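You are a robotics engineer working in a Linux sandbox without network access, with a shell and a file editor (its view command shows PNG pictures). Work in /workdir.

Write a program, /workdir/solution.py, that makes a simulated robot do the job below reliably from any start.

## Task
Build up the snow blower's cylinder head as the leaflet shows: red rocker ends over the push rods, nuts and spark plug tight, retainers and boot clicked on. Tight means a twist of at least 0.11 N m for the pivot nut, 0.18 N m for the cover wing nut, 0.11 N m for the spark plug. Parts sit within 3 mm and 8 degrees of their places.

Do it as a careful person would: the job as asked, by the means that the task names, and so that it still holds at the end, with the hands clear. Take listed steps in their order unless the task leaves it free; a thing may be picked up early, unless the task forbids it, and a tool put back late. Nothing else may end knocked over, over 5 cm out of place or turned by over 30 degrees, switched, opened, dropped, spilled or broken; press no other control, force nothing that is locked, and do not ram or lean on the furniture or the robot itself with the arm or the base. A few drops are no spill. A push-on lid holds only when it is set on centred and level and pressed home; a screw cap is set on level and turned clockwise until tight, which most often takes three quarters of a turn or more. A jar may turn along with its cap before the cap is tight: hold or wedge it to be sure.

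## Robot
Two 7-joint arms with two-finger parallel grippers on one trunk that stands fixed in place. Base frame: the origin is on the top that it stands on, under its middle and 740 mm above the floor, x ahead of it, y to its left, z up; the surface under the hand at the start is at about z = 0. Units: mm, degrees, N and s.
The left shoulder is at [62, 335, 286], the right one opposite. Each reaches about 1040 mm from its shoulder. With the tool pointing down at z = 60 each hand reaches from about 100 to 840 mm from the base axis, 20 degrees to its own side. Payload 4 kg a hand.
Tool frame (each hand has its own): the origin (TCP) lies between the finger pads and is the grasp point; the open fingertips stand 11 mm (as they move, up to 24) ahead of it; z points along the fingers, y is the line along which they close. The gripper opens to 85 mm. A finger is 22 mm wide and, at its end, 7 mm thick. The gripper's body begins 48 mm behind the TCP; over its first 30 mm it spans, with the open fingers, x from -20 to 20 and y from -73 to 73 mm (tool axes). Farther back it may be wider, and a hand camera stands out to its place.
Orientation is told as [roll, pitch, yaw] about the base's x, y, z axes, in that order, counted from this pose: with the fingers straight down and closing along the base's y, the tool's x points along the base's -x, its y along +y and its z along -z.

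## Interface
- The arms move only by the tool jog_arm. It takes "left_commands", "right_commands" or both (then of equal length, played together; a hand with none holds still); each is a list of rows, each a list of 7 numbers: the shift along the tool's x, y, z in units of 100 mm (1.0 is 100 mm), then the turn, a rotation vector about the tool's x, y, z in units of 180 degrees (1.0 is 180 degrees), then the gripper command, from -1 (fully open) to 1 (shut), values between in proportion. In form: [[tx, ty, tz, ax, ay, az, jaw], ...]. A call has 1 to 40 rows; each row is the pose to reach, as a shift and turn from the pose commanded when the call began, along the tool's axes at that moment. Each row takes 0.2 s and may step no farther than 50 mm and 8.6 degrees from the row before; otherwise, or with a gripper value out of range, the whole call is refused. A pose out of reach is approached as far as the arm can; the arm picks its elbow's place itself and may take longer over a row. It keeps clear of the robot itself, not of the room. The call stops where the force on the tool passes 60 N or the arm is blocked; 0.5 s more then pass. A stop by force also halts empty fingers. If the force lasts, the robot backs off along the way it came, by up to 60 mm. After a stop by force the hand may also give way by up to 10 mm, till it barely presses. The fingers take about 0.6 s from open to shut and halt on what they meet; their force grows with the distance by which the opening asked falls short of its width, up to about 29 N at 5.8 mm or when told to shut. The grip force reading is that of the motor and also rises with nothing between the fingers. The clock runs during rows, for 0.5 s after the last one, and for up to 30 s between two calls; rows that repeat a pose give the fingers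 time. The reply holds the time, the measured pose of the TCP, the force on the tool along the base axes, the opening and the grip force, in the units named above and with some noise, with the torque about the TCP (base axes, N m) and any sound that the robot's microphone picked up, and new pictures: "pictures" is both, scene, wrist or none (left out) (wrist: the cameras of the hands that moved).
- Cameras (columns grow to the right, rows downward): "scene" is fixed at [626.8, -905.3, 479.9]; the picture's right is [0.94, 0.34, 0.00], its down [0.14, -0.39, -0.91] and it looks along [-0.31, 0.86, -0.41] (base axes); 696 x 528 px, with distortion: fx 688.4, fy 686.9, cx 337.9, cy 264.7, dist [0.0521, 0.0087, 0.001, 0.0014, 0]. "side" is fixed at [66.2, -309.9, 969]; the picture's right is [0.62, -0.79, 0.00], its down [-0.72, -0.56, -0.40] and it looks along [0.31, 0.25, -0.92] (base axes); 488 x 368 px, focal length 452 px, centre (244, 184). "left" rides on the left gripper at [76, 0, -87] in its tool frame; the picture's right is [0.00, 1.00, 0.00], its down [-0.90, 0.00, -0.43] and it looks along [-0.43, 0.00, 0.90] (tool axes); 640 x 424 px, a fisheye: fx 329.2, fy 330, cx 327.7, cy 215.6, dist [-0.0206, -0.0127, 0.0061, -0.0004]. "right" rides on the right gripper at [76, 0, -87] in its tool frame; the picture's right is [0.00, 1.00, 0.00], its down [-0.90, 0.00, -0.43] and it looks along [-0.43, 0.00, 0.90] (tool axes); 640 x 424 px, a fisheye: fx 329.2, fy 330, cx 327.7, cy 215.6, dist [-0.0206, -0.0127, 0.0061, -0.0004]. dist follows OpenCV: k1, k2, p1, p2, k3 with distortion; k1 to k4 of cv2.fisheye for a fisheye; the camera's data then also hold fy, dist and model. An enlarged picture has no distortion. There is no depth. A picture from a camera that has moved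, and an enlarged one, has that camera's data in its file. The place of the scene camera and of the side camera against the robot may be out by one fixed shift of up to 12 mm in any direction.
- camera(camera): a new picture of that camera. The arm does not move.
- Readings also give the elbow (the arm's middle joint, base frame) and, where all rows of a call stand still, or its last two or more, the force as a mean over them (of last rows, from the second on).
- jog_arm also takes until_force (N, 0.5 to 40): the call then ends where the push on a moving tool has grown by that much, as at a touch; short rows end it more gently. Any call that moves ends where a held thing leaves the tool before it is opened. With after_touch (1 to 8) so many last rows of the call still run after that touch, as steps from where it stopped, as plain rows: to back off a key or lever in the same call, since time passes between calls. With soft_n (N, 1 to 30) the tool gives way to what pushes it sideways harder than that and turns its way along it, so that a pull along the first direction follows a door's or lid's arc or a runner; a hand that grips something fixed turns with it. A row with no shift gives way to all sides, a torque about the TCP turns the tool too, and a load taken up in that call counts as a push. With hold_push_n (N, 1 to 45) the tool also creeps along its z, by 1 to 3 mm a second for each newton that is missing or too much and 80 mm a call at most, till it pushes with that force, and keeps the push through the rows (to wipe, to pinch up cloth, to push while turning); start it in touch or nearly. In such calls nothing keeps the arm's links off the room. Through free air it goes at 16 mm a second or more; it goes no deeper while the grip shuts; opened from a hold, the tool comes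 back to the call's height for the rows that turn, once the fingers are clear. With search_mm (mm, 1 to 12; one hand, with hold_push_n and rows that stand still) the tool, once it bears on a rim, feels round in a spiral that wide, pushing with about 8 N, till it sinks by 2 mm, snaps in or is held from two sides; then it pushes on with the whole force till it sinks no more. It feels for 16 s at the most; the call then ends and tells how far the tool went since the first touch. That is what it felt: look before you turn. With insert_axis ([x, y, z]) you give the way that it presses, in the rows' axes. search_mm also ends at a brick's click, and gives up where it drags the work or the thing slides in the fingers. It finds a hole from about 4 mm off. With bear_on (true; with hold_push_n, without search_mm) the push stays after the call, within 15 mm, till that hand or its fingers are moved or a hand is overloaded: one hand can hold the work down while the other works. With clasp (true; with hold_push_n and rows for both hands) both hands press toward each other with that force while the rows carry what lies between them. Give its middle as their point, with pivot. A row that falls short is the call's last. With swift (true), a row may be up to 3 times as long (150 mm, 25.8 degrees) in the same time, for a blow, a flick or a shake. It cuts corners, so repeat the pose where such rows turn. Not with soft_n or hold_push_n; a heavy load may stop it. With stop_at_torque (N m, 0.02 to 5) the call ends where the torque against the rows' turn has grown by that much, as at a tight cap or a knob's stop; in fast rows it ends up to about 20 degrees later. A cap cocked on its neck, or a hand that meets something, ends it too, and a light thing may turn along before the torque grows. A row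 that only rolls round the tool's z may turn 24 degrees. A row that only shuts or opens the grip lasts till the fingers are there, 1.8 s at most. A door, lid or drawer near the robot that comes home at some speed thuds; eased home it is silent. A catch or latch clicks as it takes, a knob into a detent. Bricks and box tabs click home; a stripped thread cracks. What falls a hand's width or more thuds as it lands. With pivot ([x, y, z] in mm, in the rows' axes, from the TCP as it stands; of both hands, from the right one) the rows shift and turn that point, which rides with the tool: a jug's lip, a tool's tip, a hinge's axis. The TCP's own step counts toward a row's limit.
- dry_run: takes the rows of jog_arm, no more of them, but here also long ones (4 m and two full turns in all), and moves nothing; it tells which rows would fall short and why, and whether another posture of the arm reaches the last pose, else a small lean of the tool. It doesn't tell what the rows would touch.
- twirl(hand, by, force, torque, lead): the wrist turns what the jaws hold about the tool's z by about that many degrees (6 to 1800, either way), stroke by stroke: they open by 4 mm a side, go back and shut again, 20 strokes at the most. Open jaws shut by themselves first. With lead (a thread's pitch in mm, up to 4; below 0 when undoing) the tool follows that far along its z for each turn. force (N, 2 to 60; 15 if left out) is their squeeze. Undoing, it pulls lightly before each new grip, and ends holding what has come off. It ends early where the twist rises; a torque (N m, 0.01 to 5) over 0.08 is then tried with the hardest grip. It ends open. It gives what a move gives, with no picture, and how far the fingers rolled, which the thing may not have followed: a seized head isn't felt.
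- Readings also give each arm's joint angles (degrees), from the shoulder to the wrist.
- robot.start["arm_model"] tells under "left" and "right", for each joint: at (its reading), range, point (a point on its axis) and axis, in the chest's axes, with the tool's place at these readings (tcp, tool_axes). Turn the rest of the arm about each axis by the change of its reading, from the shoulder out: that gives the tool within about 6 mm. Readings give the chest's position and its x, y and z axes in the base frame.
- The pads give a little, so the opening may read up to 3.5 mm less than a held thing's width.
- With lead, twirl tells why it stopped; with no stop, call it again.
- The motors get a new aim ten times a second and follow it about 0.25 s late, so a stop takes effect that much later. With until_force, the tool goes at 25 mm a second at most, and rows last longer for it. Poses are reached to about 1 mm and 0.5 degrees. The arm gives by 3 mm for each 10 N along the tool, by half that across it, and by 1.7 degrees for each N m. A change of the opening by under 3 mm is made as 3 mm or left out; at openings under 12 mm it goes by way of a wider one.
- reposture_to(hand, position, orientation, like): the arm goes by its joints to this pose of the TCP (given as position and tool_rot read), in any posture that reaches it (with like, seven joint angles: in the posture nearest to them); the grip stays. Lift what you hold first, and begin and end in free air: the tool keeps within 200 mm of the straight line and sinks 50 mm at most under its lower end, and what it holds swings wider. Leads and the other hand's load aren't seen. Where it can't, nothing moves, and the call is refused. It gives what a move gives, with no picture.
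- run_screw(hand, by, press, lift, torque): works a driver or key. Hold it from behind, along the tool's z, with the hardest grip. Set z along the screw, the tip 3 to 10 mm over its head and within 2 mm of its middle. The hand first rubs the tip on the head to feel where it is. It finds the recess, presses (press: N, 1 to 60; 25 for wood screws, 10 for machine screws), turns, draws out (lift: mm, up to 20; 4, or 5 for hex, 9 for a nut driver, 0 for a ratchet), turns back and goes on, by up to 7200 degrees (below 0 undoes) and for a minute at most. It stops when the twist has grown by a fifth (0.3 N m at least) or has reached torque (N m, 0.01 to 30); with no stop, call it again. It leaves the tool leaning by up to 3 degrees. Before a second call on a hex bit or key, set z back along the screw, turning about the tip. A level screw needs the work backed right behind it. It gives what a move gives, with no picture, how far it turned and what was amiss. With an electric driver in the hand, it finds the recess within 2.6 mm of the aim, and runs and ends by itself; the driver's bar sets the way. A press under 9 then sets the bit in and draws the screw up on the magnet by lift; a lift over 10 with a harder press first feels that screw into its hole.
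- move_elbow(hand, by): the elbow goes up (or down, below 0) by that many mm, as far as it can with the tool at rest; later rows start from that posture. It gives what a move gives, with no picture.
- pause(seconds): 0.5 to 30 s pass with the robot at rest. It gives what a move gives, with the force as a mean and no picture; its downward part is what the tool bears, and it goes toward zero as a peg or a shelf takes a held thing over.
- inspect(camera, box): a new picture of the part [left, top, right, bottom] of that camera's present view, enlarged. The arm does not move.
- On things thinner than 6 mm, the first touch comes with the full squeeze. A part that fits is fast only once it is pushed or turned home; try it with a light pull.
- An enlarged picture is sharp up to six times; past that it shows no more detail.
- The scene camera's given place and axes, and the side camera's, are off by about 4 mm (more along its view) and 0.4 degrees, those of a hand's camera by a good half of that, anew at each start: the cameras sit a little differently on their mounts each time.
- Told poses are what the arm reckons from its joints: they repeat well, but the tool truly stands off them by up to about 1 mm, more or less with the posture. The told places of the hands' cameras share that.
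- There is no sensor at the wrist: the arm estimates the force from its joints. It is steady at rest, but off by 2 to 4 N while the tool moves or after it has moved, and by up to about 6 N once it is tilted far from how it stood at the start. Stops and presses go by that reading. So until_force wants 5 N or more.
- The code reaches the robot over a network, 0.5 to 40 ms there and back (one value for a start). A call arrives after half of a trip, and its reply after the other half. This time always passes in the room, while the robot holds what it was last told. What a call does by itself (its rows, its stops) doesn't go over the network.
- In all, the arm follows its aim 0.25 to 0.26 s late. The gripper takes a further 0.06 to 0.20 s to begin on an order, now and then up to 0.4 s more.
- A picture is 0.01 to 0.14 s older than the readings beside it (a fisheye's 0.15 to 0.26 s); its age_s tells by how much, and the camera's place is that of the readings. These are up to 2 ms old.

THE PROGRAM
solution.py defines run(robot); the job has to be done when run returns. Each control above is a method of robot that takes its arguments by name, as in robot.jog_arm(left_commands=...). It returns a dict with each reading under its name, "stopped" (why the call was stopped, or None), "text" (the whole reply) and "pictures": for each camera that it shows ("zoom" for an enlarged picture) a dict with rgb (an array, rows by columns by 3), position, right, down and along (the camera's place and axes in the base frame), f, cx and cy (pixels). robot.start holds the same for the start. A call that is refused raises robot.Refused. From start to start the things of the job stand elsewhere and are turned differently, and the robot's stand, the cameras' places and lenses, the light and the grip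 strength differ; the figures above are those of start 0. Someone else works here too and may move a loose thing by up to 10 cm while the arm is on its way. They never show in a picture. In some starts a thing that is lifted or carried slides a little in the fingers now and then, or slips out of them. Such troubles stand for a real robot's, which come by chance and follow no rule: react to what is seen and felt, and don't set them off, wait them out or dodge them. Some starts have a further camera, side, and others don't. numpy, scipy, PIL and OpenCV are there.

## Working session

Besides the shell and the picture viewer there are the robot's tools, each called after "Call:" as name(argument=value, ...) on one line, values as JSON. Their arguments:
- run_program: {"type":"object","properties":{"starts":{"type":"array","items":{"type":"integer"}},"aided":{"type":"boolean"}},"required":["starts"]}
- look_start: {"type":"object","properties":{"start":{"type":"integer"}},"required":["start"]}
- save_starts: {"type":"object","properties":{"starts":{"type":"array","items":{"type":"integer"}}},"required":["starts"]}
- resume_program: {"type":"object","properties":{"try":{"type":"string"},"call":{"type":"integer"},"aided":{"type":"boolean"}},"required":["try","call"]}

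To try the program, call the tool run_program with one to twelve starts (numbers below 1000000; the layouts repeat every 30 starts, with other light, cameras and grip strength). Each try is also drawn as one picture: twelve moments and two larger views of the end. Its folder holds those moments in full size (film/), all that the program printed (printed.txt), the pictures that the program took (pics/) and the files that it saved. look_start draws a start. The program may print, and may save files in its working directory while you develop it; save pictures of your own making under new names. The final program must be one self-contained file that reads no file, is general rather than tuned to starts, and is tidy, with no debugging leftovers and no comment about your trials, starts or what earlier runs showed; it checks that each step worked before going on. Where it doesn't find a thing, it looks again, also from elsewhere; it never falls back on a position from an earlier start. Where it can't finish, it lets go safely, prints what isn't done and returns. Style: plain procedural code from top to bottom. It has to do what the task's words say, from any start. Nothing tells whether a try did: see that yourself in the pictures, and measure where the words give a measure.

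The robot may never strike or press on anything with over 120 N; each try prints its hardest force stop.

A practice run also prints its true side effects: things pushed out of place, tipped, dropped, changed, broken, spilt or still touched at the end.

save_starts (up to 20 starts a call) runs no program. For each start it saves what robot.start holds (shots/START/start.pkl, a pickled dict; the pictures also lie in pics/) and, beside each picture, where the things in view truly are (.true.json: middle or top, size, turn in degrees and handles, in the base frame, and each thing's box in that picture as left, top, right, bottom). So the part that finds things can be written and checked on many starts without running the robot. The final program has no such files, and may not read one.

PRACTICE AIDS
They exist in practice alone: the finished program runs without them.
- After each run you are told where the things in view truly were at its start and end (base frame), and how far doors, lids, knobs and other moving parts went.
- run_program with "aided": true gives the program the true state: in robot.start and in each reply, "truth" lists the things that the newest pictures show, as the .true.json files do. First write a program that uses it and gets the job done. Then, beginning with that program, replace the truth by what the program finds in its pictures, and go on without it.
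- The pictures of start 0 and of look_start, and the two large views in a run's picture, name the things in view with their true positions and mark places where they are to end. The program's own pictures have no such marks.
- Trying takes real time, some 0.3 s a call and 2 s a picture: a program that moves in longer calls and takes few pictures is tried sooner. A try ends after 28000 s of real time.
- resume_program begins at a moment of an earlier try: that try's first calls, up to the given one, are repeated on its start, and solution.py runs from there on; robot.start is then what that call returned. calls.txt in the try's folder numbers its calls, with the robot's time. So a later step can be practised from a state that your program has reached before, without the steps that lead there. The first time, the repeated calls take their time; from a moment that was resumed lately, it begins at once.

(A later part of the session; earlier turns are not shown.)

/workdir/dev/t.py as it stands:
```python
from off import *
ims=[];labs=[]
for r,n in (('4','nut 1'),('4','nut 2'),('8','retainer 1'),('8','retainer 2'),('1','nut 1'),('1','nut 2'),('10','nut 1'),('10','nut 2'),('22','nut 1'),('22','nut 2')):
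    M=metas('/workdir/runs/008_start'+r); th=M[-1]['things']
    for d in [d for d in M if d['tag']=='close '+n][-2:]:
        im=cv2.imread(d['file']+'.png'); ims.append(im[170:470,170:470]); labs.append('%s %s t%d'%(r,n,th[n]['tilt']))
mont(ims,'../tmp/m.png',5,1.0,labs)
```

```bash
cd /workdir; cat src/70_handling.py
```

```text
# --------------------------------------------------------------------------------------
# Looking closely, picking up and setting down
# --------------------------------------------------------------------------------------


def fingers_in(view):
    return [(finger_solids(view["gap"], view["gap"]), view["tool"])]


def neighbours(name):
    """The solids that may hide some of this part."""
    middle = things[name]["pose"][:3, 3]
    return [(SHAPES[thing["kind"]]["solids"], thing["pose"]) for other_name, thing in things.items()
            if other_name != name and norm(thing["pose"][:3, 3] - middle) < SHAPES[thing["kind"]]["radius"] + 120]


def close_fit(kind, starts, views, firmness, covers, reach=3.0):
    """The best fit on the edges of close views, as (edge match, pose). The first start is the likeliest."""
    per_mm = min(view["f"] / norm(starts[0][:3, 3] - eye_of(view)) for view in views)
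    poses = [refine(SHAPES[kind], T, views, firmness, [int(mm * per_mm) + 2 for mm in (reach, reach / 2, 0.6)], covers)
             for T in starts]
    fits = [(edge_match(SHAPES[kind], T, views, covers, max(1.0, 0.2 * per_mm)), T) for T in poses]
    return max(fits, key=lambda fit: fit[0] + 0.08 * (fit is fits[0]))


def nut_uprightness(T, view):
    """Above 0 if the view confirms the way up of this pose of a nut, whose underside is countersunk; 0 if it can't tell."""
    facing = unit(eye_of(view) - T[:3, 3]) @ T[:3, 2]
    if abs(facing) < 0.25:
        return 0.0
    rays = np.array([turn(Z * azimuth) @ X for azimuth in np.arange(0, 360, 7.5)])
    centres = level_grid((0, 0), 0.5, 0.125, 6.3 * np.sign(facing))[:9, :9].reshape(-1, 1, 3)
    inner, outer = [sampled(view["smooth"], view, apply(T, centres + rays * radius)).mean(axis=2) for radius in (4.2, 4.65)]
    contrast = np.median(np.abs(np.log((inner + 10) / (outer + 10))), axis=1).max()
    log("ring", round(facing, 2), round(contrast, 3))
    return facing * np.clip(0.036 - contrast, -0.02, 0.02)


def carried_way_up(before, T):
    """The pose T of a retainer with the way up that it had before. One that toppled lies on the face it fell toward."""
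    up = before[:3, 2]
    if abs(up @ T[:3, 2]) < 0.35:
        up = -Z * (up[:2] @ (T - before)[:2, 3])
    return T if up @ T[:3, 2] >= 0 else T @ FLIP


def spun_level(T):
    """The same pose of a round part, with its x axis level."""
    x = np.cross(Z, T[:3, 2])
    return T if norm(x) < 0.15 else pose(np.column_stack([unit(x), np.cross(T[:3, 2], unit(x)), T[:3, 2]]), T[:3, 3])


def examine(name):
    """Looks at a loose part from close by and renews its pose."""
    thing = things[name]
    kind, size, middle = thing["kind"], SHAPES[thing["kind"]]["radius"], thing["pose"][:3, 3]
    views, aloft = [], lowest(kind, thing["pose"]) > 18
    for hand in (hand_for(middle), other(hand_for(middle))):
        if widest_angle([middle - eye_of(view) for view in views]) < 20:
            activate(hand)
            views += look_at(hand, middle, max(35, 1.2 * size + (16 if kind == "rod" else 8)), 180 + size, 2,
                             [name, "head"] if aloft else [name], thing.setdefault("seen from", []))
    thing["seen from"] = [eye_of(view) for view in views] if thing["failed"] else []
    masks = [unclaimed(view, [name]) for view in views]
    if views and aloft:
        starts = [shifted(thing["pose"], Z * lift) for lift in (0, -4, 4)] + look_alikes(kind, thing["pose"])
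        match, T = close_fit(kind, starts, views, firmness_of((2, 2, 3, 5, 5, 10)), neighbours(name))
        sureness = match + 0.2
    elif views and kind == "rod":
        sureness, T = best_fit(kind, [thing["pose"]], views, masks, neighbours(name))
    else:
        fits = identify((middle, size / 2 + 8), [kind], views, masks, [name])
        sureness, _, T = fits[0] if fits else (0, None, None)
    log("examine", name, round(sureness, 2), T is None or (T[:3, 3], T[:3, 2]), fit=T is not None and (kind, T, views, ()))
    if sureness < 0.5:
        forget(name, middle)
        state["mistaken"].append((kind, middle))
        raise Trouble("the %s is not where it was seen" % kind)
    for _ in range(3) if kind == "nut" else ():
        uprightness = sum(nut_uprightness(T, view) for view in views)
        T = T if uprightness >= 0 else T @ FLIP
        if abs(uprightness) > 0.004:
            break
        views += look_at(state["hand"], T[:3, 3], 35, 180 + size, 1, [name], [eye_of(view) for view in views])
        T = close_fit(kind, [T], views, firmness_of((1, 1, 0.4, 2, 2, 2)), neighbours(name), 1.5)[1]
    T = carried_way_up(thing["pose"], T) if kind == "retainer" else T
    thing["pose"] = spun_level(T) if kind in ROUND and kind != "plug" else T


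def held_pose(hand):
    return tool_pose(hand) @ state["grip"]


def look_in_hand(hand):
    """Renews the held part's pose in the hand, where it may have slid or swung."""
    kind = things[state["held"][hand]]["kind"]
    if finger_gap(hand) < 2.5:
        raise Trouble("the %s slipped out of the fingers" % kind)
    view = snap(hand, held_pose(hand)[:3, 3], SHAPES[kind]["radius"] + 14)
    pads = pose(None, (0, 0, fingertip(finger_gap(hand)) - 5))
    starts = [view["tool"] @ pads @ pose(turn(Y * swing), (x, 0, z)) @ inv(pads) @ state["grip"]
              for swing in (0, -12, 12) for x, z in ((0, 0), (0, 4), (0, 8), (-4, 2), (4, 2))]
    match, T = close_fit(kind, starts, [view], firmness_of((1.5, 0.5, 1.5, 1, 4, 2), view["tool"]), fingers_in(view))
    log("in hand", round(match, 2), step_between(state["grip"], inv(view["tool"]) @ T), fit=(kind, T, [view], fingers_in(view)))
    state["grip"] = inv(view["tool"]) @ T


def withdraw(hand):
    """Lifts the hand clear of whatever is on the bench."""
    here, gap = tool_pose(hand), max(state["opening"][hand], finger_gap(hand))
    if here[2, 3] < CRUISE:
        cloud = obstacles([state["held"][hand]], here[:3, 3])
        ways = [straight(here, back, 12) + straight(back, shifted(back, Z * max(1, CRUISE - back[2, 3])), 20)
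                for back in (shifted(here, 12 * Z - here[:3, 2] * length) for length in (0, 50, 110))]
        follow(hand, max(ways, key=lambda way: min(min(finger_clearance(T, gap, gap, cloud), palm_clearance(T, cloud), 1)
                                                   for T in way[1:])))


def pick_up(name, plan):
    hand, thing, grasp = plan["hand"], things[name], plan["grasp"]
    kind, planned = thing["kind"], thing["pose"]
    activate(hand)
    thing["failed"].append(plan["pick"]["way"][-1])
    travel(hand, plan["pick"]["way"][0], opening=plan["pick"]["opening"])
    view = snap(hand, planned[:3, 3], SHAPES[kind]["radius"] + 12)
    covers = fingers_in(view) + neighbours(name)
    match, T = close_fit(kind, [planned], [view], firmness_of((1.5, 1.5, 0.4, 0.5, 0.5, 1)), covers, 2)
    log("standoff", round(match, 2), step_between(planned, T), fit=(kind, T, [view], covers))
    if match < 0.2 or norm((T - planned)[:3, 3]) > 1.5 + len(thing["failed"]):
        raise Trouble("the %s is not seen where it should be under the hand" % kind)
    thing["pose"] = T
    top, raised, goal = [shifted(A, T[:3, 3] - planned[:3, 3]) for A in plan["pick"]["way"]]
    glide(hand, raised, 15)
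    glide(hand, goal, 6, 1, until_force=9)
    if norm(tool_pose(hand)[:3, 3] - goal[:3, 3]) < 2.5:
        state["grip"] = inv(tool_pose(hand)) @ T
        state["grip"][1, 3] *= kind not in ROUND
        set_opening(hand, 0)
        log("gap", finger_gap(hand), grasp["width"])
        if -(9 if kind == "boot" else 4) < finger_gap(hand) - grasp["width"] < 2:
            state["held"][hand] = name
        if not state["held"][hand] or not glide(hand, raised, 6, until_force=16) and finger_gap(hand) > 2.5:
            state["held"][hand] = None
            set_opening(hand, plan["pick"]["opening"])
    if state["held"][hand]:
        thing["failed"] = []
    if not follow(hand, straight(tool_pose(hand), raised, 6) + straight(raised, top, 15)) or not state["held"][hand]:
        raise Trouble("the %s was not picked up" % kind)


def push(name, hand, way, end):
    """Slides the part along the bench with the fingertips."""
    top, raised, start = way
    activate(hand)
    things[name]["failed"].append(start)
    travel(hand, top, opening=PUSH_GAP)
    glide(hand, raised, 15, 2)
    if not glide(hand, start, 6, 1, until_force=9):
        raise Trouble("the fingers did not get down behind the %s" % things[name]["kind"])
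    glide(hand, end, 5, 1, until_force=10)
    direction = unit((end - start)[:3, 3])
    pushed = (tool_pose(hand) - start)[:3, 3] @ direction - 3
    things[name]["pose"] = shifted(things[name]["pose"], direction * max(0, pushed))
    glide(hand, shifted(tool_pose(hand), -5 * direction), 5)
    withdraw(hand)


def hang(hand):
    """How far the held part may reach below the fingers."""
    form = SHAPES[things[state["held"][hand]]["kind"]]
    return float(max(0, np.linalg.norm(apply(state["grip"], form["corners"]), axis=1).max() - 15))


def rise(hand, by):
    here = tool_pose(hand)
    clear = shifted(here, Z * min(by, 12))
    return follow(hand, straight(here, clear, 6) + straight(clear, shifted(here, Z * by), 25))


def let_go(hand, opening):
    things[state["held"][hand]]["pose"] = held_pose(hand)
    set_opening(hand, opening)
    state["held"][hand] = None


def set_down(hand, place):
    name, goal = state["held"][hand], place["way"][-1]
    kind = things[name]["kind"]
    travel(hand, shifted(goal, Z * 40), hang(hand))
    look_in_hand(hand)
    lean = turn_between((goal @ state["grip"])[:3, 2], place["pose"][:3, 2])
    if 4 < norm(rotvec_of(lean)) < 30 and within_reach(hand, pose(lean @ goal[:3, :3], goal[:3, 3])):
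        goal = pose(lean @ goal[:3, :3], goal[:3, 3])
    fingers = apply(goal, finger_hull(finger_gap(hand), place["opening"])["corners"])[:, 2].min()
    goal = shifted(goal, Z * max(lowest(kind, place["pose"]) - lowest(kind, goal @ state["grip"]),
                                 lowest(kind, place["settled"]) + 1.2 - fingers))
    glide(hand, shifted(goal, Z * 6), 15)
    glide(hand, shifted(goal, -Z * 0.5), 2.5, 1, until_force=6)
    let_go(hand, place["opening"])
    things[name]["pose"] = pose(place["settled"], (*things[name]["pose"][:2, 3], place["settled"][2, 3]))
    rise(hand, 50)


def put_aside(hand):
    """Sets the held part down on an open spot, leaning as it does now."""
    name = state["held"][hand]
    for spot in free_spots(name):
        for yaw in sorted(range(-180, 180, 20), key=abs):
            T = pose(turn(Z * yaw) @ tool_pose(hand)[:3, :3])
            P = T @ state["grip"]
            fingers = apply(T, finger_hull(finger_gap(hand), finger_gap(hand) + 12)["corners"])[:, 2].min()
            T = shifted(T, spot - P[:3, 3] * (1, 1, 0) + Z * max(-lowest(things[name]["kind"], P), 1.3 - fingers))
            entry = within_reach(hand, T) and access(hand, T, finger_gap(hand) + 5, obstacles([name], spot), False)
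            if entry:
                P = T @ state["grip"]
                return set_down(hand, {**entry, "pose": P, "settled": shifted(P, Z * (spot[2] - lowest(things[name]["kind"], P)))})
    raise Trouble("there is no room to set the %s down" % things[name]["kind"])
```

```bash
cd /workdir; cat src/75_assembly.py src/79_run.py
```

```text
# --------------------------------------------------------------------------------------
# Fitting the parts to the head
# --------------------------------------------------------------------------------------

# Each step of the leaflet: the part's kind, and its middle's place on the head once it is fitted.
STEPS = ([("spring", (x, VALVE_Y, 63.0)) for x in VALVES_X] + [("retainer", (x, VALVE_Y, 78.0)) for x in VALVES_X]
         + [("rod", (x, ROD_Y, 53.2)) for x in VALVES_X] + [("rocker", (x, 0, 93.4)) for x in VALVES_X]
         + [("nut", (x, 0, 104.4)) for x in VALVES_X]
         + [("plug", (*PLUG_HOLE, 74.1)), ("cover", (*CENTRE_STUD, 91.3)), ("wing nut", (*CENTRE_STUD, 140.3)),
            ("boot", (*PLUG_HOLE, 93.6))])
# How high a part rests over its place before it is screwed or clicked on, and how far it slides to get there.
REST = {"retainer": 2.0, "nut": 5.2, "plug": 5.2, "wing nut": 6.6, "boot": 0.9}
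ENTRY = {"spring": 34, "retainer": 10, "rod": 32, "rocker": 23, "nut": 6, "plug": 7, "cover": 30, "wing nut": 7, "boot": 30}
# Where the fingers hold a threaded part: their tips' height on the head, the width held and the opening between strokes.
SPIN_GRIP = {"nut": (104.5, 16.6, 22), "plug": (78.0, 12, 20), "wing nut": (133.1, 16, 48)}
TIGHTEN_GRIP = {**SPIN_GRIP, "plug": (59.5, 20, 31)}
PITCH = {"nut": 1.0, "plug": 1.25, "wing nut": 1.0}
TIGHTEN_STEP = {"nut": 11, "plug": 3, "wing nut": 7}
# The twist is read with much noise, so the last five strokes have to reach both a peak and a sum (N m).
TIGHT = {"nut": (0.14, 0.35), "plug": (0.22, 0.4), "wing nut": (0.26, 0.4)}
# Where the fingertips bear on a part that clicks on, and their opening.
PRESS_GRIP = {"retainer": (82.0, 9), "boot": (113.6, 0)}


def seats_of(kind, place):
    yaws = {"rocker": (0,), "cover": (0, 180)}.get(kind, range(0, 360, 15))
    return [things["head"]["pose"] @ upright(*place[:2], place[2] + REST.get(kind, 0), yaw) for yaw in yaws]


def look_at_head(hand, place):
    """Renews the head's pose from where the hand stands."""
    view = snap(hand, apply(things["head"]["pose"], (place[0] / 2, place[1] / 2, DECK)), 120)
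    covers = fingers_in(view)
    if state["held"][hand]:
        covers.append((SHAPES[things[state["held"][hand]]["kind"]]["solids"], held_pose(hand)))
    match, T = fit_head([things["head"]["pose"]], [view], covers)
    log("head", round(match, 2), step_between(things["head"]["pose"], T), fit=("head", T, [view], covers))
    if match < 0.3:
        state["lost"]["head"] = things["head"]["pose"][:3, 3]
        raise Trouble("the cylinder head is not where it was seen")
    move_head(T)


def aim_for(hand, seat):
    """The tool pose that brings the held part to this pose on the head, turning a round part no more than needed."""
    goal = things["head"]["pose"] @ seat
    if things[state["held"][hand]]["kind"] in ROUND:
        now = held_pose(hand)
        goal = pose(turn_between(now[:3, 2], goal[:3, 2]) @ now[:3, :3], goal[:3, 3])
    return goal @ inv(state["grip"])


def line_up(hand, seat, opening):
    """Brings the held part from its hovering place to just over where it goes in."""
    name = state["held"][hand]
    look_in_hand(hand)
    look_at_head(hand, seat[:3, 3])
    goal = aim_for(hand, seat)
    room = finger_clearance(goal, max(finger_gap(hand), opening - 12), opening, obstacles([name], goal[:3, 3]))
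    log("line up", round(room, 1), round(angle(goal[:3, 2], -Z), 1))
    if room < 0.2 or reach_margin(hand, goal) < -3:
        raise Trouble("the %s has slid too far in the fingers" % things[name]["kind"])
    glide(hand, shifted(goal, Z * (ENTRY[things[name]["kind"]] + 3)), 6, 1)


def lower_in(hand, seat):
    """Lowers the held part to where it rests, feeling for the way in if it lands on a rim. Tells whether it got there."""
    def height():
        return on_head(held_pose(hand))[2, 3] - seat[2, 3]

    glide(hand, shifted(aim_for(hand, seat), -Z * 2.5), 2.5, 1, until_force=7)
    log("landed", round(height(), 2))
    things[state["held"][hand]]["sank"] = height() < 0.15
    if height() > 1.5:
        follow(hand, [tool_pose(hand)] * 3, hold_push_n=8, search_mm=3)
        log("searched", round(height(), 2))
    return height() < 2 and finger_gap(hand) > 2.5


def put_on(hand, place, plan):
    """Carries the held part to the head and lets go of it where it rests."""
    name, seat, opening = state["held"][hand], on_head(plan["pose"]), plan["opening"]
    hover = ENTRY[things[name]["kind"]] + 12
    goal = aim = on_head(plan["way"][-1])
    travel(hand, shifted(plan["way"][-1], Z * max(hover, CRUISE + hang(hand) - goal[2, 3])), hang(hand))
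    look_at_head(hand, place)
    for _ in range(3):
        if not glide(hand, shifted(things["head"]["pose"] @ aim, Z * hover), 25, 2):
            break
        line_up(hand, seat, opening)
        aim = on_head(aim_for(hand, seat))
        if lower_in(hand, seat):
            let_go(hand, opening)
            things[name]["seat"] = np.array(place)
            rise(hand, 35)
            return
        rise(hand, hover - (on_head(held_pose(hand))[2, 3] - seat[2, 3]))
    raise Trouble("the %s did not go on" % things[name]["kind"])


def shows_red_end(T, views):
    cap = apply(T, (0, ROD_Y, 6) + PROBES[None] / 4)
    log("red", [round(float(sampled(colour_maps(view)["red"], view, cap).mean()), 2) for view in views])
    return any(sampled(colour_maps(view)["red"], view, cap).mean() > 0.25 for view in views)


def fit_on_seat(name, views, covers):
    """The edge match and the pose of a part that should be on or over its seat."""
    thing = things[name]
    T, flipped = on_head(thing["pose"]), thing["pose"][2, 2] < 0
    T = pose(turn_between(T[:3, 2], -Z if flipped else Z) @ T[:3, :3], (*thing["seat"][:2], max(T[2, 3], thing["seat"][2])))
    spins = (0, -20, 20) if thing["kind"] in ("plug", "wing nut") else (0,)
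    starts = [things["head"]["pose"] @ shifted(T, Z * lift) @ upright(0, 0, 0, spin) for lift in (0, 3) for spin in spins]
    match, T = close_fit(thing["kind"], starts, views, firmness_of((0.4, 0.4, 3, 1, 1, 10)), covers, 2.5)
    return match * (thing["kind"] != "rocker" or shows_red_end(T, views)), T


def check_on_seat(hand, name, thorough=False):
    """Looks at a part that was put on the head, from more sides if in doubt. Gives its height over its place."""
    thing = things[name]
    look_at_head(hand, thing["seat"])
    size = SHAPES[thing["kind"]]["radius"] + 16
    views = [snap(hand, thing["pose"][:3, 3], size)]
    covers = fingers_in(views[0]) + neighbours(name)
    match, T = fit_on_seat(name, views, covers)
    if match < 0.3 or thorough:
        log("doubt", round(match, 2), fit=(thing["kind"], T, views, covers))
        rise(hand, 45)
        views, covers = look_at(hand, thing["pose"][:3, 3], size, 170 + size, 2, list(things)), neighbours(name)
        match, T = fit_on_seat(name, views, covers) if views else (match, T)
    off = on_head(T)[:3, 3] - thing["seat"]
    log("on seat", name, round(match, 2), off, round(angle(T[:3, 2], Z), 1), round(yaw_of(on_head(T))), fit=(thing["kind"], T, views, covers))
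    if match < 0.22 or norm(off[:2]) > 2.5:
        thing["doubts"] = thing.get("doubts", 0) + 1
        if thing["doubts"] > (3 if thing.get("started") else 1):
            forget(name, T[:3, 3])
        state["lost"]["head"] = things["head"]["pose"][:3, 3]
        raise Trouble("the %s is not on its seat" % thing["kind"])
    thing["pose"] = T
    return off[2]


def turning_range(hand, name, tips, narrow, wide):
    """The TCP's point for fingertips at this height over the part, and the highest and lowest free wrist angle there."""
    point = apply(things["head"]["pose"], (*things[name]["seat"][:2], tips + fingertip(narrow)))
    cloud = obstacles([name], point, 300)
    near = cloud[np.linalg.norm(cloud - point, axis=1) < 130]
    runs = [[]]
    for roll in range(148, -149, -4):
        T = rolled(hand, point, -Z, roll)
        if within_reach(hand, T) and palm_clearance(T, cloud) > 6 and finger_clearance(T, narrow, wide, near) > 1.2:
            runs[-1].append(roll)
        else:
            runs.append([])
    now = roll_of(hand, tool_pose(hand))
    run = max(runs, key=lambda run: len(run) and len(run) + 3 - abs(now - np.mean(run)) / 90)
    if not run:
        raise Trouble("the %s hand has no room at the %s" % (hand, things[name]["kind"]))
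    return point, run[0], run[-1]


def roll_by(hand, degrees, pace, **stop):
    """Rolls the wrist clockwise about the axis that it was last told, which a gripped part may have pulled it off."""
    turns = np.linspace(0, degrees, int(np.ceil(abs(degrees) / pace)) + 1).tolist()
    rows = [[0, 0, 0, 0, 0, angle_so_far / 180, jaw_of(hand)] for angle_so_far in turns + turns[-1:]]
    control("jog_arm", **{hand + "_commands": rows}, **stop)


def roll_to(hand, point, roll):
    """Rolls the wrist to this angle where it stands, and ends over the point."""
    roll_by(hand, roll_of(hand, tool_pose(hand)) - roll, ROLL_STEP)
    if norm(tool_pose(hand)[:3, 3] - point) > 1.1 or angle(tool_pose(hand)[:3, 2], -Z) > 1:
        glide(hand, rolled(hand, point, -Z, roll), rest=1)


def reach_down(hand, point, roll, opening, high, low):
    """Brings the open fingers round a part on the head."""
    here = tool_pose(hand)
    if (norm(here[:3, 3] - point) < 3 and angle(here[:3, 2], -Z) < 2 and low - 4 < roll_of(hand, here) < high + 4
            and abs(state["opening"][hand] - opening) < 1):
        return
    if here[2, 3] < point[2] + 22:
        rise(hand, point[2] + 24 - here[2, 3])
    T = rolled(hand, point, -Z, roll)
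    travel(hand, shifted(T, Z * max(24, min(60, tool_pose(hand)[2, 3] - point[2]))), opening=opening)
    glide(hand, shifted(T, Z * 12), 15)
    glide(hand, T, 5, 1, until_force=9)
    if norm(tool_pose(hand)[:3, 3] - point) > 2.5:
        raise Trouble("the fingers did not get down beside the part")


def stroke(hand, point, start, by, opening, pace, **stop):
    """Grips, turns clockwise and lets go. Gives the twist at the end, and how far the hand turned."""
    roll_to(hand, point, start)
    state["opening"][hand] = 0
    roll_by(hand, by, pace, **stop)
    loaded, turned, gap = state["reading"][hand + "_torque"][2], start - roll_of(hand, tool_pose(hand)), finger_gap(hand)
    set_opening(hand, opening)
    log("stroke", round(start), round(by), round(turned), gap, round(loaded - state["reading"][hand + "_torque"][2], 2))
    if gap < 2.5:
        raise Trouble("there is nothing between the fingers")
    return loaded - state["reading"][hand + "_torque"][2], turned


def square_on(hand, name, point, high, phase, period):
    """The highest wrist angle at which the fingers stand square to the part's wings or flats."""
    roll = roll_of(hand, pose(turn(Z * (yaw_of(things[name]["pose"]) + phase)) @ DOWN, point))
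    return high - (high - roll) % period


def note_turn(name, degrees):
    thing = things[name]
    thing["pose"] = pose(turn(-Z * degrees) @ thing["pose"][:3, :3],
                         thing["pose"][:3, 3] - Z * PITCH[thing["kind"]] * degrees / 360)


def spin(hand, name, degrees):
    """Runs the part down its thread by quick strokes. Tells whether the twist stopped them."""
    kind = things[name]["kind"]
    tips, width, opening = SPIN_GRIP[kind]
    point, high, low = turning_range(hand, name, tips, width, opening)
    log("range", high, low)
    winged = kind == "wing nut"
    reach_down(hand, point, square_on(hand, name, point, high, 0, 180) if winged else high, opening, high, low)
    while degrees > 0:
        start = square_on(hand, name, point, high, 0, 180) if winged else high
        by = min(start - low, 270)
        if by < 20:
            raise Trouble("the %s hand cannot turn the %s" % (hand, kind))
        turned = stroke(hand, point, start, by, opening, ROLL_STEP, **{"stop_at_torque": 0.3} if winged else {})[1]
        note_turn(name, turned)
        if turned < by - 8:
            return True
        degrees -= by
    return False


def tighten(hand, name, twists):
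    """Turns on by short, slow strokes and notes their twists. Tells whether these rose far enough."""
    kind = things[name]["kind"]
    tips, width, opening = TIGHTEN_GRIP[kind]
    point, high, low = turning_range(hand, name, tips, width, opening)
    roll = {"plug": square_on(hand, name, point, high, 30, 60), "wing nut": square_on(hand, name, point, high, 0, 180),
            "nut": high}[kind]
    log("range", high, low, roll)
    reach_down(hand, point, roll, opening, high, low)
    for _ in range(9):
        twist, turned = stroke(hand, point, roll, TIGHTEN_STEP[kind], opening, 2)
        twists.append(twist)
        if max(twists[-5:]) > TIGHT[kind][0] and sum(twists[-5:]) > TIGHT[kind][1]:
            return True
        roll -= TIGHTEN_STEP[kind]
        note_turn(name, turned)
        if roll - TIGHTEN_STEP[kind] < low - 4:
            break
    return False


def screw_on(hand, name):
    kind = things[name]["kind"]
    height, stopped, twists = check_on_seat(hand, name), False, []
    if not things[name].get("started"):
        if kind == "nut" and height < 2 and check_on_seat(hand, name, True) < 2:
            del things[name]["seat"]
            raise Trouble("the nut has slid down its stud without taking the thread")
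        things[name]["started"], height = True, REST[kind]
    idle_rounds = 0
    while height > 0.4 and idle_rounds < (1 if height < 1.5 else 3):
        stopped = spin(hand, name, min(height / PITCH[kind] * 360, 720))
        before, height = height, check_on_seat(hand, name)
        idle_rounds += height > before - 0.3
    if height > 1.5:
        raise Trouble("the %s does not go down its thread" % kind)
    for _ in range(4):
        if not stopped:
            spin(hand, name, 300 if kind == "plug" else 160)
            check_on_seat(hand, name)
        if tighten(hand, name, twists):
            return
        stopped = sum(twists[-5:]) > TIGHT[kind][1] / 2
    raise Trouble("the %s does not get tight" % kind)


def click_on(hand, name):
    """Presses the part home. A retainer's looks don't tell its way up: one that sinks deep or twice fails to click is turned over."""
    thing, kind = things[name], things[name]["kind"]
    check_on_seat(hand, name)
    top, gap = PRESS_GRIP[kind]
    point, high, low = turning_range(hand, name, top, gap, gap)
    T = rolled(hand, point, -Z, np.clip(roll_of(hand, tool_pose(hand)), min(low + 8, high), max(high - 8, low)))
    travel(hand, shifted(T, Z * 30), opening=gap)
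    set_opening(hand, gap)
    glide(hand, shifted(T, Z * 6), 12, 1)
    for depth in (6, 8, 10):
        if not state["clicked"]:
            glide(hand, shifted(T, -Z * depth), 1.5, 2)
            log("press", depth, tool_force(hand), state["clicked"])
    rise(hand, 32)
    set_opening(hand, 36)
    check_on_seat(hand, name)
    if not state["clicked"]:
        if kind == "retainer":
            del thing["seat"]
            thing["jammed"] = not (thing["sank"] or thing.get("jammed"))
            thing["pose"] = thing["pose"] @ (np.eye(4) if thing["jammed"] else FLIP)
        raise Trouble("the %s did not click on" % kind)


def fasten(name):
    """Screws or clicks the part on, if it is of that kind, and checks it."""
    hand, kind, middle = state["hand"], things[name]["kind"], things[name]["pose"][:3, 3]
    if norm(tool_pose(hand)[:3, 3] - middle) > SHAPES[kind]["radius"] + 65:
        hand = hand_for(middle)
        activate(hand)
        point, high, low = turning_range(hand, name, middle[2] + SHAPES[kind]["radius"] + 25, 30, 30)
        travel(hand, rolled(hand, point, -Z, (high + low) / 2), opening=30)
    if kind in PITCH:
        screw_on(hand, name)
    elif kind in PRESS_GRIP:
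        click_on(hand, name)
    elif check_on_seat(hand, name) > 2.2 and check_on_seat(hand, name, True) > 2.2:
        del things[name]["seat"]
        raise Trouble("the %s is not down on its seat" % kind)


def next_move(kind, place):
    """A loose part of this kind and the plan for its next move toward the place. With no plan, it has been pushed instead."""
    if not loose_parts([kind]):
        search_for([kind])
    names = sorted(loose_parts([kind]), key=lambda name: (len(things[name]["failed"]), name != state.get("last")))
    names = [name for name in names if lowest(kind, things[name]["pose"]) > 18] or names
    if not names:
        raise Trouble("no %s was found" % kind)
    for name in names:
        examine(name)
        plan = plan_move(name, seats_of(kind, place), [state["hand"], other(state["hand"])])
        log("PLAN", name, plan and (plan["hand"], plan["moves"], plan["grasp"]["pose"][:3].ravel(), round(plan["pick"]["room"], 1), round(plan["place"]["room"], 1)))
        if plan:
            state["last"] = name
            return name, plan
    for name in names:
        shove = plan_push(name, HANDS)
        log("PUSH", name, shove and (shove[0], shove[1][-1][:3].ravel(), shove[2][:3, 3]))
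        if shove:
            push(name, *shove)
            return name, None
        things[name]["failed"] = []
    raise Trouble("there is no way to grasp the %s" % kind)


def fit_part(kind, place):
    """Brings a part of this kind to its place, by way of the bench if it has to be turned, and fastens it there."""
    for _ in range(8):
        if seated_at(place):
            return fasten(seated_at(place))
        name, plan = next_move(kind, place)
        if plan:
            pick_up(name, plan)
            if plan["place"]["seated"]:
                state["clicked"] = False
                put_on(plan["hand"], place, plan["place"])
            else:
                set_down(plan["hand"], plan["place"])
    raise Trouble("the %s could not be turned the right way" % kind)


def recover():
    """Gets the working hand empty and clear after a step went wrong, and finds the head again if it was moved."""
    hand = state["hand"]
    follow(hand, [tool_pose(hand)] * 3)
    if state["held"][hand] and finger_gap(hand) < 2.5:
        forget(state["held"][hand], tool_pose(hand)[:3, 3])
        state["held"][hand] = None
    withdraw(hand)
    if "head" in state["lost"] and state["held"][hand]:
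        find_head_again(hand)
    if state["held"][hand]:
        put_aside(hand)
    if "head" in state["lost"]:
        find_head_again(hand)
    search_for(list(state["lost"]))


def do_step(kind, place):
    """Tries a step of the leaflet until it has worked. Gives what stood in the way, if it never did."""
    trouble = None
    for _ in range(8):
        try:
            if trouble:
                recover()
            return fit_part(kind, place)
        except (Trouble, state["robot"].Refused) as error:
            trouble = str(error)
            log("TROUBLE", trouble)
    return trouble


def leave():
    """Sets down what is held and raises the hand."""
    hand = state["hand"]
    withdraw(hand)
    if state["held"][hand] and finger_gap(hand) > 2.5:
        put_aside(hand)
    travel(hand, ready_pose(hand))


def run(robot):
    begin(robot)
    done = 0
    try:
        survey_bench()
        search_for(list(COUNTS))
        for kind, place in STEPS:
            trouble = do_step(kind, place)
            if trouble:
                raise Trouble(trouble)
            done += 1
    except (Trouble, robot.Refused) as error:
        print("Not finished: %s. Still to be fitted: %s." % (error, ", ".join(kind for kind, _ in STEPS[done:])))
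    try:
        leave()
    except (Trouble, robot.Refused) as error:
        print("The hand could not be drawn back: %s." % error)
    if done == len(STEPS):
        print("The cylinder head is built up.")
```

```bash
cd /workdir; ls dev tmp shots; cat dev/allmock.sh dev/showmock.sh; cat tmp/wp.py; cat tmp/sub.py
```

```text
dev:
allmock.sh
cal.pkl
close0.pkl
close1.pkl
collect.py
data.py
dims.py
drop.py
e1.py
e2.py
e3.py
fit0.py
full.py
lib0.py
m_head.py
m_head2.py
mk.sh
mock.py
off.py
rec.py
showmock.sh
survey.py
t.py
t_cal.py
t_cal2.py
t_close.py
t_col.py
t_head.py
t_look.py
t_nut.py
t_plan.py
t_ret.py
t_ret2.py
t_route.py
t_why.py
t_zone.py
truth.pkl
truthdata.py
util.py
worlds
x1.py
x2.py
x3.py
x4.py
x5.py
x6.py
x7.py
x8.py

shots:
0
1
10
11
12
13
14
15
16
17
18
19
2
20
21
22
23
24
25
26
27
28
29
3
4
5
6
7
8
9

tmp:
a.txt
a0.txt
a1.txt
all.txt
allmock.out
b.txt
ctx.py
drops.pkl
e21.py
e22.py
e23.py
e24.py
ed.py
f.sh
kin.py
kin2.py
kin3.py
lg.sh
log.txt
m.png
m0.png
m1.png
m2.png
mock
mont.py
p1.py
p2.py
p3.py
p4.py
p5.py
p6.py
sc0.png
sc10.png
sc20.png
src_bg
sub.py
t.py
t2.py
t3.py
t4.py
t5.py
td.py
te.py
th.py
th2.py
th2_0.pkl
th2_0.txt
th2_1.pkl
th2_1.txt
th3.py
th3n.txt
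top.py
tr.py
truth.py
tw.py
u.py
w.py
w12.txt
w4.txt
wp.py
#!/bin/bash
cd /workdir/dev; export OMP_NUM_THREADS=1; mkdir -p ../tmp/mock
for k in ${@:-$(seq 0 29)}; do echo $k; done | xargs -P${P:-2} -I{} sh -c 'timeout 500 python3 -u mock.py worlds/{} > ../tmp/mock/{}.txt 2>&1 || echo "{} TIMEOUT" >> ../tmp/mock/{}.txt'
#!/bin/bash
cd /workdir/tmp/mock; for k in ${@:-$(seq 0 29)}; do [ -f $k.txt ] && cat $k.txt; done | sed -E 's/ (spr|ret|rod|roc|nut|plu|cov|win|boo) ([rl])1 / \2 /g; s/ (spr|ret|rod|roc|nut|plu|cov|win|boo) ([rl])1 / \2 /g' | cut -c1-330
import sys; sys.path.insert(0,'/workdir/dev')
from mock import *
import collections
w,name=sys.argv[1:3]; load('worlds/'+w)
middle = things[name]["pose"][:3, 3]
others, everything = obstacles([name], middle), obstacles((), middle)
turns = [((yaw,tilt,spin),turn(Z * yaw) @ turn(Y * tilt) @ turn(Z * spin) @ DOWN) for tilt in (0, 25, 45,60)
         for yaw in range(0, 360, 15) for spin in (range(0,360,45) if tilt else (0,))]
ends=push_ends(name); print('ends',[(round(np.degrees(np.arctan2(s[1],s[0]))),round(norm(s))) for s in ends])
for hand in HANDS:
    activate(hand); c=collections.Counter(); ok=[]
    for k,R in turns:
        T=pose(R,middle+Z*8-R[:,2]*24)
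        r='reach' if reach_margin(hand,T)<3 else 'arm' if arm_clearance(hand,T)<0 else 'elbow' if not within_reach(hand,T) else 'palm' if palm_clearance(T,others)<6 else 'finger' if finger_clearance(T,0,0,others)<1.2 else 'way' if not access(hand,T,0,others,spare=(0,)) else 'ok'
        c[r]+=1
        if r=='ok': ok.append(k)
    print(hand,dict(c),ok)
def sub(p,a,b):
    p='/workdir/src/'+p if '/' not in p else p
    s=open(p).read(); assert s.count(a)==1,(p,s.count(a),a); open(p,'w').write(s.replace(a,b,1))
def between(p,a,b,new):
    p='/workdir/src/'+p if '/' not in p else p
    s=open(p).read(); i=s.index(a); j=s.index(b,i) if b else len(s); open(p,'w').write(s[:i]+new+s[j:])
```

```bash
cd /workdir; cat dev/mock.py; cat dev/t_mock.py 2>/dev/null; cat tmp/t.py
```

```text
"""kinematic mock: perfect arm and vision; checks flow, planning and model collisions"""
import sys,glob,pickle,os,time,traceback; sys.path.insert(0,'/workdir/tmp')
for _f in sorted(glob.glob('/workdir/src/*.py')): exec(compile(open(_f).read(),_f,'exec'))
np.set_printoptions(precision=2,suppress=True,linewidth=200)
LOGS=[]
def log(*a,fit=None): LOGS.append(a)
S0=pickle.load(open('/workdir/shots/0/start.pkl','rb'))
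def jac(h,q):
    T,ax,pt=joint_chain(h,q); return T,np.c_[np.radians(np.cross(ax,T[:3,3]-pt)),ax].T,pt
def ik(h,q,G,n=2):
    q=q.copy()
    for _ in range(n):
        T,J,_=jac(h,q); e=step_between(T,G); e/=max(1,norm(e[:3])/60,norm(e[3:])/15); W=np.r_[.2,.2,.2,1,1,1]; J=J*W[:,None]
        d=J.T@np.linalg.solve(J@J.T+1e-4*np.eye(6),e*W); over=q+d-np.clip(q+d,LIM[:,0],LIM[:,1])
        if over.any(): F=J*(over==0); d=d-over+F.T@np.linalg.solve(F@F.T+1e-3*np.eye(6),J@over)
        q=np.clip(q+d,LIM[:,0],LIM[:,1])
    return q
LIM=np.array(S0['arm_model']['left']['range'])
class Mock:
    class Refused(Exception): pass
    def __init__(s,T):
        state['arm model']=S0['arm_model']; state['reading']={'chest position':S0['chest position']}; s.q={}; s.worst=-999; s.unwinds=0
        for h in HANDS:
            o=T[h][:3,3]-shoulder(h); s.q[h]=ik(h,np.array([np.degrees(np.arctan2(o[1],o[0]))*(1 if h=='right' else -1),3,0,100,0,77,0.]),T[h],20)
        s.T=T; s.gap={h:OPEN for h in HANDS}; s.t=0; s.width=10; s.pics=0; s.start=s.read()
    def read(s):
        r={'stopped':None,'text':getattr(s,'text','heard: snap'),'clock':s.t,'pictures':{},'arm_model':S0['arm_model'],'chest position':S0['chest position']}
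        for h in HANDS:
            T=s.T[h]; r.update({h+'_position':T[:3,3].copy(),h+'_tool_rot':Rotation.from_matrix(T[:3,:3]@DOWN).as_euler('xyz',degrees=True),h+'_finger_gap':s.gap[h],h+'_contact_force':[0,0,0],
              h+'_torque':[0,0,0.3*(s.gap[h]==s.width)],h+'_elbow':joint_chain(h,s.q[h])[2][3],h+'_joint angles':s.q[h].copy()})
        return r
    def bad(s,k,v):
        k+=' '+'<'.join(f.name for f in traceback.extract_stack()[::-1] if 'src' in f.filename and f.name not in('control','follow','fit_part','do_step'))[:46]
        BAD[k]=max(BAD.get(k,0),round(v))
        if TRACE: print(k,round(v),s.q[state['hand']].round(),s.T[state['hand']][:3,3],s.T[state['hand']][:3,2],round(roll_of(state['hand'],s.T[state['hand']])),round(reach_margin(state['hand'],s.T[state['hand']])),arm_line(state['hand'],s.T[state['hand']][:3,3],s.T[state['hand']][:3,2])[0],joint_chain(state['hand'],s.q[state['hand']])[2][3])
    def check(s,h):
        q=s.q[h]; bad=np.flatnonzero((q<LIM[:,0]-1)|(q>LIM[:,1]+1))
        if len(bad): s.bad('limit %s q%d'%(h,bad[0]+1),abs(q[bad[0]]))
        if 'bench' in state:
            b=BACK_WALL-wall_room(joint_chain(h,q)[2][3]); s.worst=max(s.worst,b)
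            if b>BACK_WALL-48: s.bad('wall '+h,b)
    def jog_arm(s,left_commands=None,right_commands=None,**k):
        h,rows=('left',left_commands) if left_commands else ('right',right_commands); T0=s.T[h]; prev=np.eye(4); assert 0<len(rows)<=40,len(rows)
        for r in rows:
            D=pose(turn(np.array(r[3:6])*180),np.array(r[:3])*100); d=inv(prev)@D; rv=rotvec_of(d); prev=D
            if norm(d[:3,3])>50 or (norm(rv)>8.6 and (norm(rv[:2])>.05 or norm(d[:3,3])>.05 and norm(rv)>8.6 and STRICT or norm(rv)>24.001)): LOGS.append(('BAD ROW',d[:3,3],rv,traceback.format_stack()[-5][:150]))
            if norm(d[:3,3])>.01 or norm(rv)>.01:
                if norm(d[:3,3])<.05 and norm(rv[:2])<.05: s.q[h]=s.q[h]+np.r_[np.zeros(6),rv[2]*(-1 if h=='right' else 1)]*0.6
                s.q[h]=ik(h,s.q[h],T0@D); s.check(h)
        s.T[h]=T0@prev; A=joint_chain(h,ik(h,s.q[h],s.T[h],3))[0]; short=not among(A,[s.T[h]],10,4)
        if short: s.T[h]=A; s.bad('REACH',999); LOGS.append(('REACH',s.q[h].round()))
        g=(1-rows[-1][6])/2*OPEN; s.gap[h]=s.width if g==0 else g; s.t+=0.5+0.2*len(rows)
        r=s.read(); r['text']+='\nout of reach'*short; return r
    def move_elbow(s,hand,by):
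        q=s.q[hand]; z0=joint_chain(hand,q)[2][3][2]
        for i in range(120):
            T,J,pt=jac(hand,q); n=np.linalg.svd(J)[2][-1]; n=n/np.abs(n).max()*2
            c=max([ik(hand,q+k*n,s.T[hand],1) for k in(1,-1)],key=lambda c:joint_chain(hand,c)[2][3][2]); z=joint_chain(hand,c)[2][3][2]
            if z<pt[3][2]+.02 or pt[3][2]>z0+by or (np.abs(c)>173).any(): break
            q=c; s.t+=.1
        s.q[hand]=q; s.t+=.5; s.check(hand); return s.read()
    def reposture_to(s,hand,position,orientation,like):
        s.T[hand]=pose(Rotation.from_euler('xyz',orientation,degrees=True).as_matrix()@DOWN,position); q=ik(hand,np.array(like,float),s.T[hand],20); s.t+=np.abs(q-s.q[hand]).max()/20; assert norm(q-like)<25,(q,like); s.q[hand]=q; s.unwinds+=1; return s.read()
STRICT=True; BAD={}; TRACE=os.environ.get('TRACE')
import warnings; warnings.simplefilter('ignore')
def snap(hand,target,radius): R.pics+=1; return dict(gap=finger_gap(hand),tool=tool_pose(hand),pose=tool_pose(hand)@CAMERA,hand=hand,f=1000)
def close_fit(kind,starts,*a): return 0.6,starts[0]
def identify(site,kinds,views,masks,but=(),**k): return [(0.8,kinds[0],things[but[0]]['pose'])] if views else []
def fitted(kind,T,*a): return 0.8,T
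def best_fit(kind,s,*a): return 0.8,s[0]
def refine(form,T,*a,**k): return T
def edge_match(*a,**k): return 0.6
def unclaimed(*a): return None
def nut_uprightness(*a): return .02
_note=note_turn
def fit_on_seat(name,*a): return .6,things[name]['pose']
def search_for(k): pass
def fit_head(g,*a): return .6,g[0]
_click=click_on
def click_on(hand,name):
    t=things[name]; wrong=t.pop('wrong',0); t['sank']=bool(wrong); R.text='' if wrong else 'heard: snap'; state['clicked']=False
    try: _click(hand,name)
    finally: R.text='heard: snap'

_pick=pick_up
def pick_up(name,plan): R.width=plan['grasp']['width']; _pick(name,plan)
def load(f):
    S,Th=pickle.load(open(f,'rb'))[:2]
    global R
    R=Mock({'right':rolled('right',np.array([330.,-300,330]),-Z,0),'left':rolled('left',shoulder('left')+330*turn(Z*-50)@X+40*Z,-Z,0)}); begin(R)
    things.update(Th); state['bench']=S['bench']
    for t in things.values():
        if t['kind'] in COUNTS: t['failed']=[]
        if t['kind']=='retainer':
            if t['pose'][2,2]<0: t['pose']=t['pose']@FLIP
            if t['pose'][2,3]<12: t['wrong']=1
    activate('right')
def play(f,steps=range(14),verbose=False):
    load(f); line=''
    for i in steps:
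        kind,place=STEPS[i]; LOGS.clear(); t0=time.time()
        tr=do_step(kind,place)
        line+=' %s %s%s'%(kind[:3],'>'.join(a[2][0][0]+'%d'%a[2][1] if a[2] else 'NONE' for a in [(b[0],b[1],b[2] and b[0]=='PUSH' and (b[2][0].upper(),0) or b[2]) for b in LOGS if b[0] in('PLAN','PUSH')]).replace('NONE>'*7,'')[:40],''.join('[%d]'%(a[1]-a[2]) for a in [a for a in LOGS if a[0]=='range'][-1:]))
        line+='S'*sum(a[0]=='SWING' for a in LOGS)
        if time.time()-t0>15: line+='(%ds)'%(time.time()-t0)
        for a in {str(a) for a in LOGS if a[0] in('TROUBLE','BAD ROW')}: line+=' !!'+a[10:60] if 'click' not in a else '~'
        if verbose:
            for a in LOGS: print(*a)
        if tr and not loose_parts([kind]): print(f,line,[str(a)[:150] for a in LOGS[:8]]); return
        if tr:
            n=loose_parts([kind])[0]; things[n].update(seat=np.array(place),pose=things['head']['pose']@pose(None,place)); state['held']={h:None for h in HANDS}
    leave(); print(f.split('/')[-1],line,'t',round(R.t),'pics',R.pics,'unw',R.unwinds,'elbow',round(R.worst),{k[:30]:v for k,v in BAD.items() if v>186},flush=True); BAD.clear()
if __name__=='__main__':
    for f in sys.argv[1:]:
        try: play(f)
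        except Exception: print(f,traceback.format_exc()[-400:])
import sys; sys.path.insert(0,'/workdir/dev')
from mock import *
w,i=int(sys.argv[1]),int(sys.argv[2]); load('worlds/%d'%w)
for k,p in STEPS[:i]:
    n=max(loose_parts([k]),key=lambda n:things[n]['pose'][0,3]); things[n].update(seat=np.array(p),pose=things['head']['pose']@pose(None,p))
t=time.time(); print(do_step(*STEPS[i]),time.time()-t)
for a in LOGS[:int(sys.argv[3])]: print(*a)
```

Call:
look_start(start=4)

```text
clock: 0.0
left_position: [445.4, 114.6, 311.1]
left_tool_rot: [0.0, 0.0, 0.0]
left_contact_force: [0.0, 0.0, 0.0]
left_torque: [0.0, 0.0, 0.0]
left_finger_gap: 85.3
left_grasp_force: 0.1
left_joint angles: [3.3, 22.9, -38.6, 82.3, 14.3, 79.7, 137.8]
left_elbow: [220.1, 328.1, 675.0]
right_position: [413.8, -200.0, 330.6]
right_tool_rot: [0.0, -0.1, 0.0]
right_contact_force: [0.0, 0.0, 0.0]
right_torque: [0.0, 0.0, 0.0]
right_finger_gap: 85.3
right_grasp_force: 0.0
right_joint angles: [-13.1, 13.1, -41.6, 90.8, 8.9, 79.4, 150.6]
right_elbow: [147.1, -357.0, 697.1]
chest position: [-0.0, 0.2, 285.8]
chest axes: [[1.0, 0.0, 0.0], [0.0, 1.0, 0.0], [0.0, 0.0, 1.0]]
pictures: runs/026_start4/pics/000_scene.png, runs/026_start4/pics/000_right.png, runs/026_start4/pics/000_left.png, runs/026_start4/pics/000_side.png
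```

Call:
look_start(start=13)

```text
clock: 0.0
left_position: [440.0, 133.4, 303.8]
left_tool_rot: [0.0, 0.0, 0.0]
left_contact_force: [0.0, 0.0, 0.0]
left_torque: [0.0, 0.0, 0.0]
left_finger_gap: 85.1
left_grasp_force: 0.1
left_joint angles: [3.9, 20.2, -33.1, 86.0, 11.1, 77.2, 142.2]
left_elbow: [202.1, 327.1, 682.0]
right_position: [461.6, -287.4, 350.1]
right_tool_rot: [0.0, -0.1, 0.0]
right_contact_force: [0.0, 0.0, 0.0]
right_torque: [0.0, 0.0, 0.0]
right_finger_gap: 85.1
right_grasp_force: 0.0
right_joint angles: [-40.4, 27.9, -74.6, 82.8, 26.9, 89.2, 147.4]
right_elbow: [199.1, -462.0, 660.9]
chest position: [-0.2, 0.1, 285.6]
chest axes: [[1.0, 0.0, 0.0], [0.0, 1.0, 0.0], [0.0, 0.0, 1.0]]
pictures: runs/027_start13/pics/000_scene.png, runs/027_start13/pics/000_right.png, runs/027_start13/pics/000_left.png, runs/027_start13/pics/000_side.png
```

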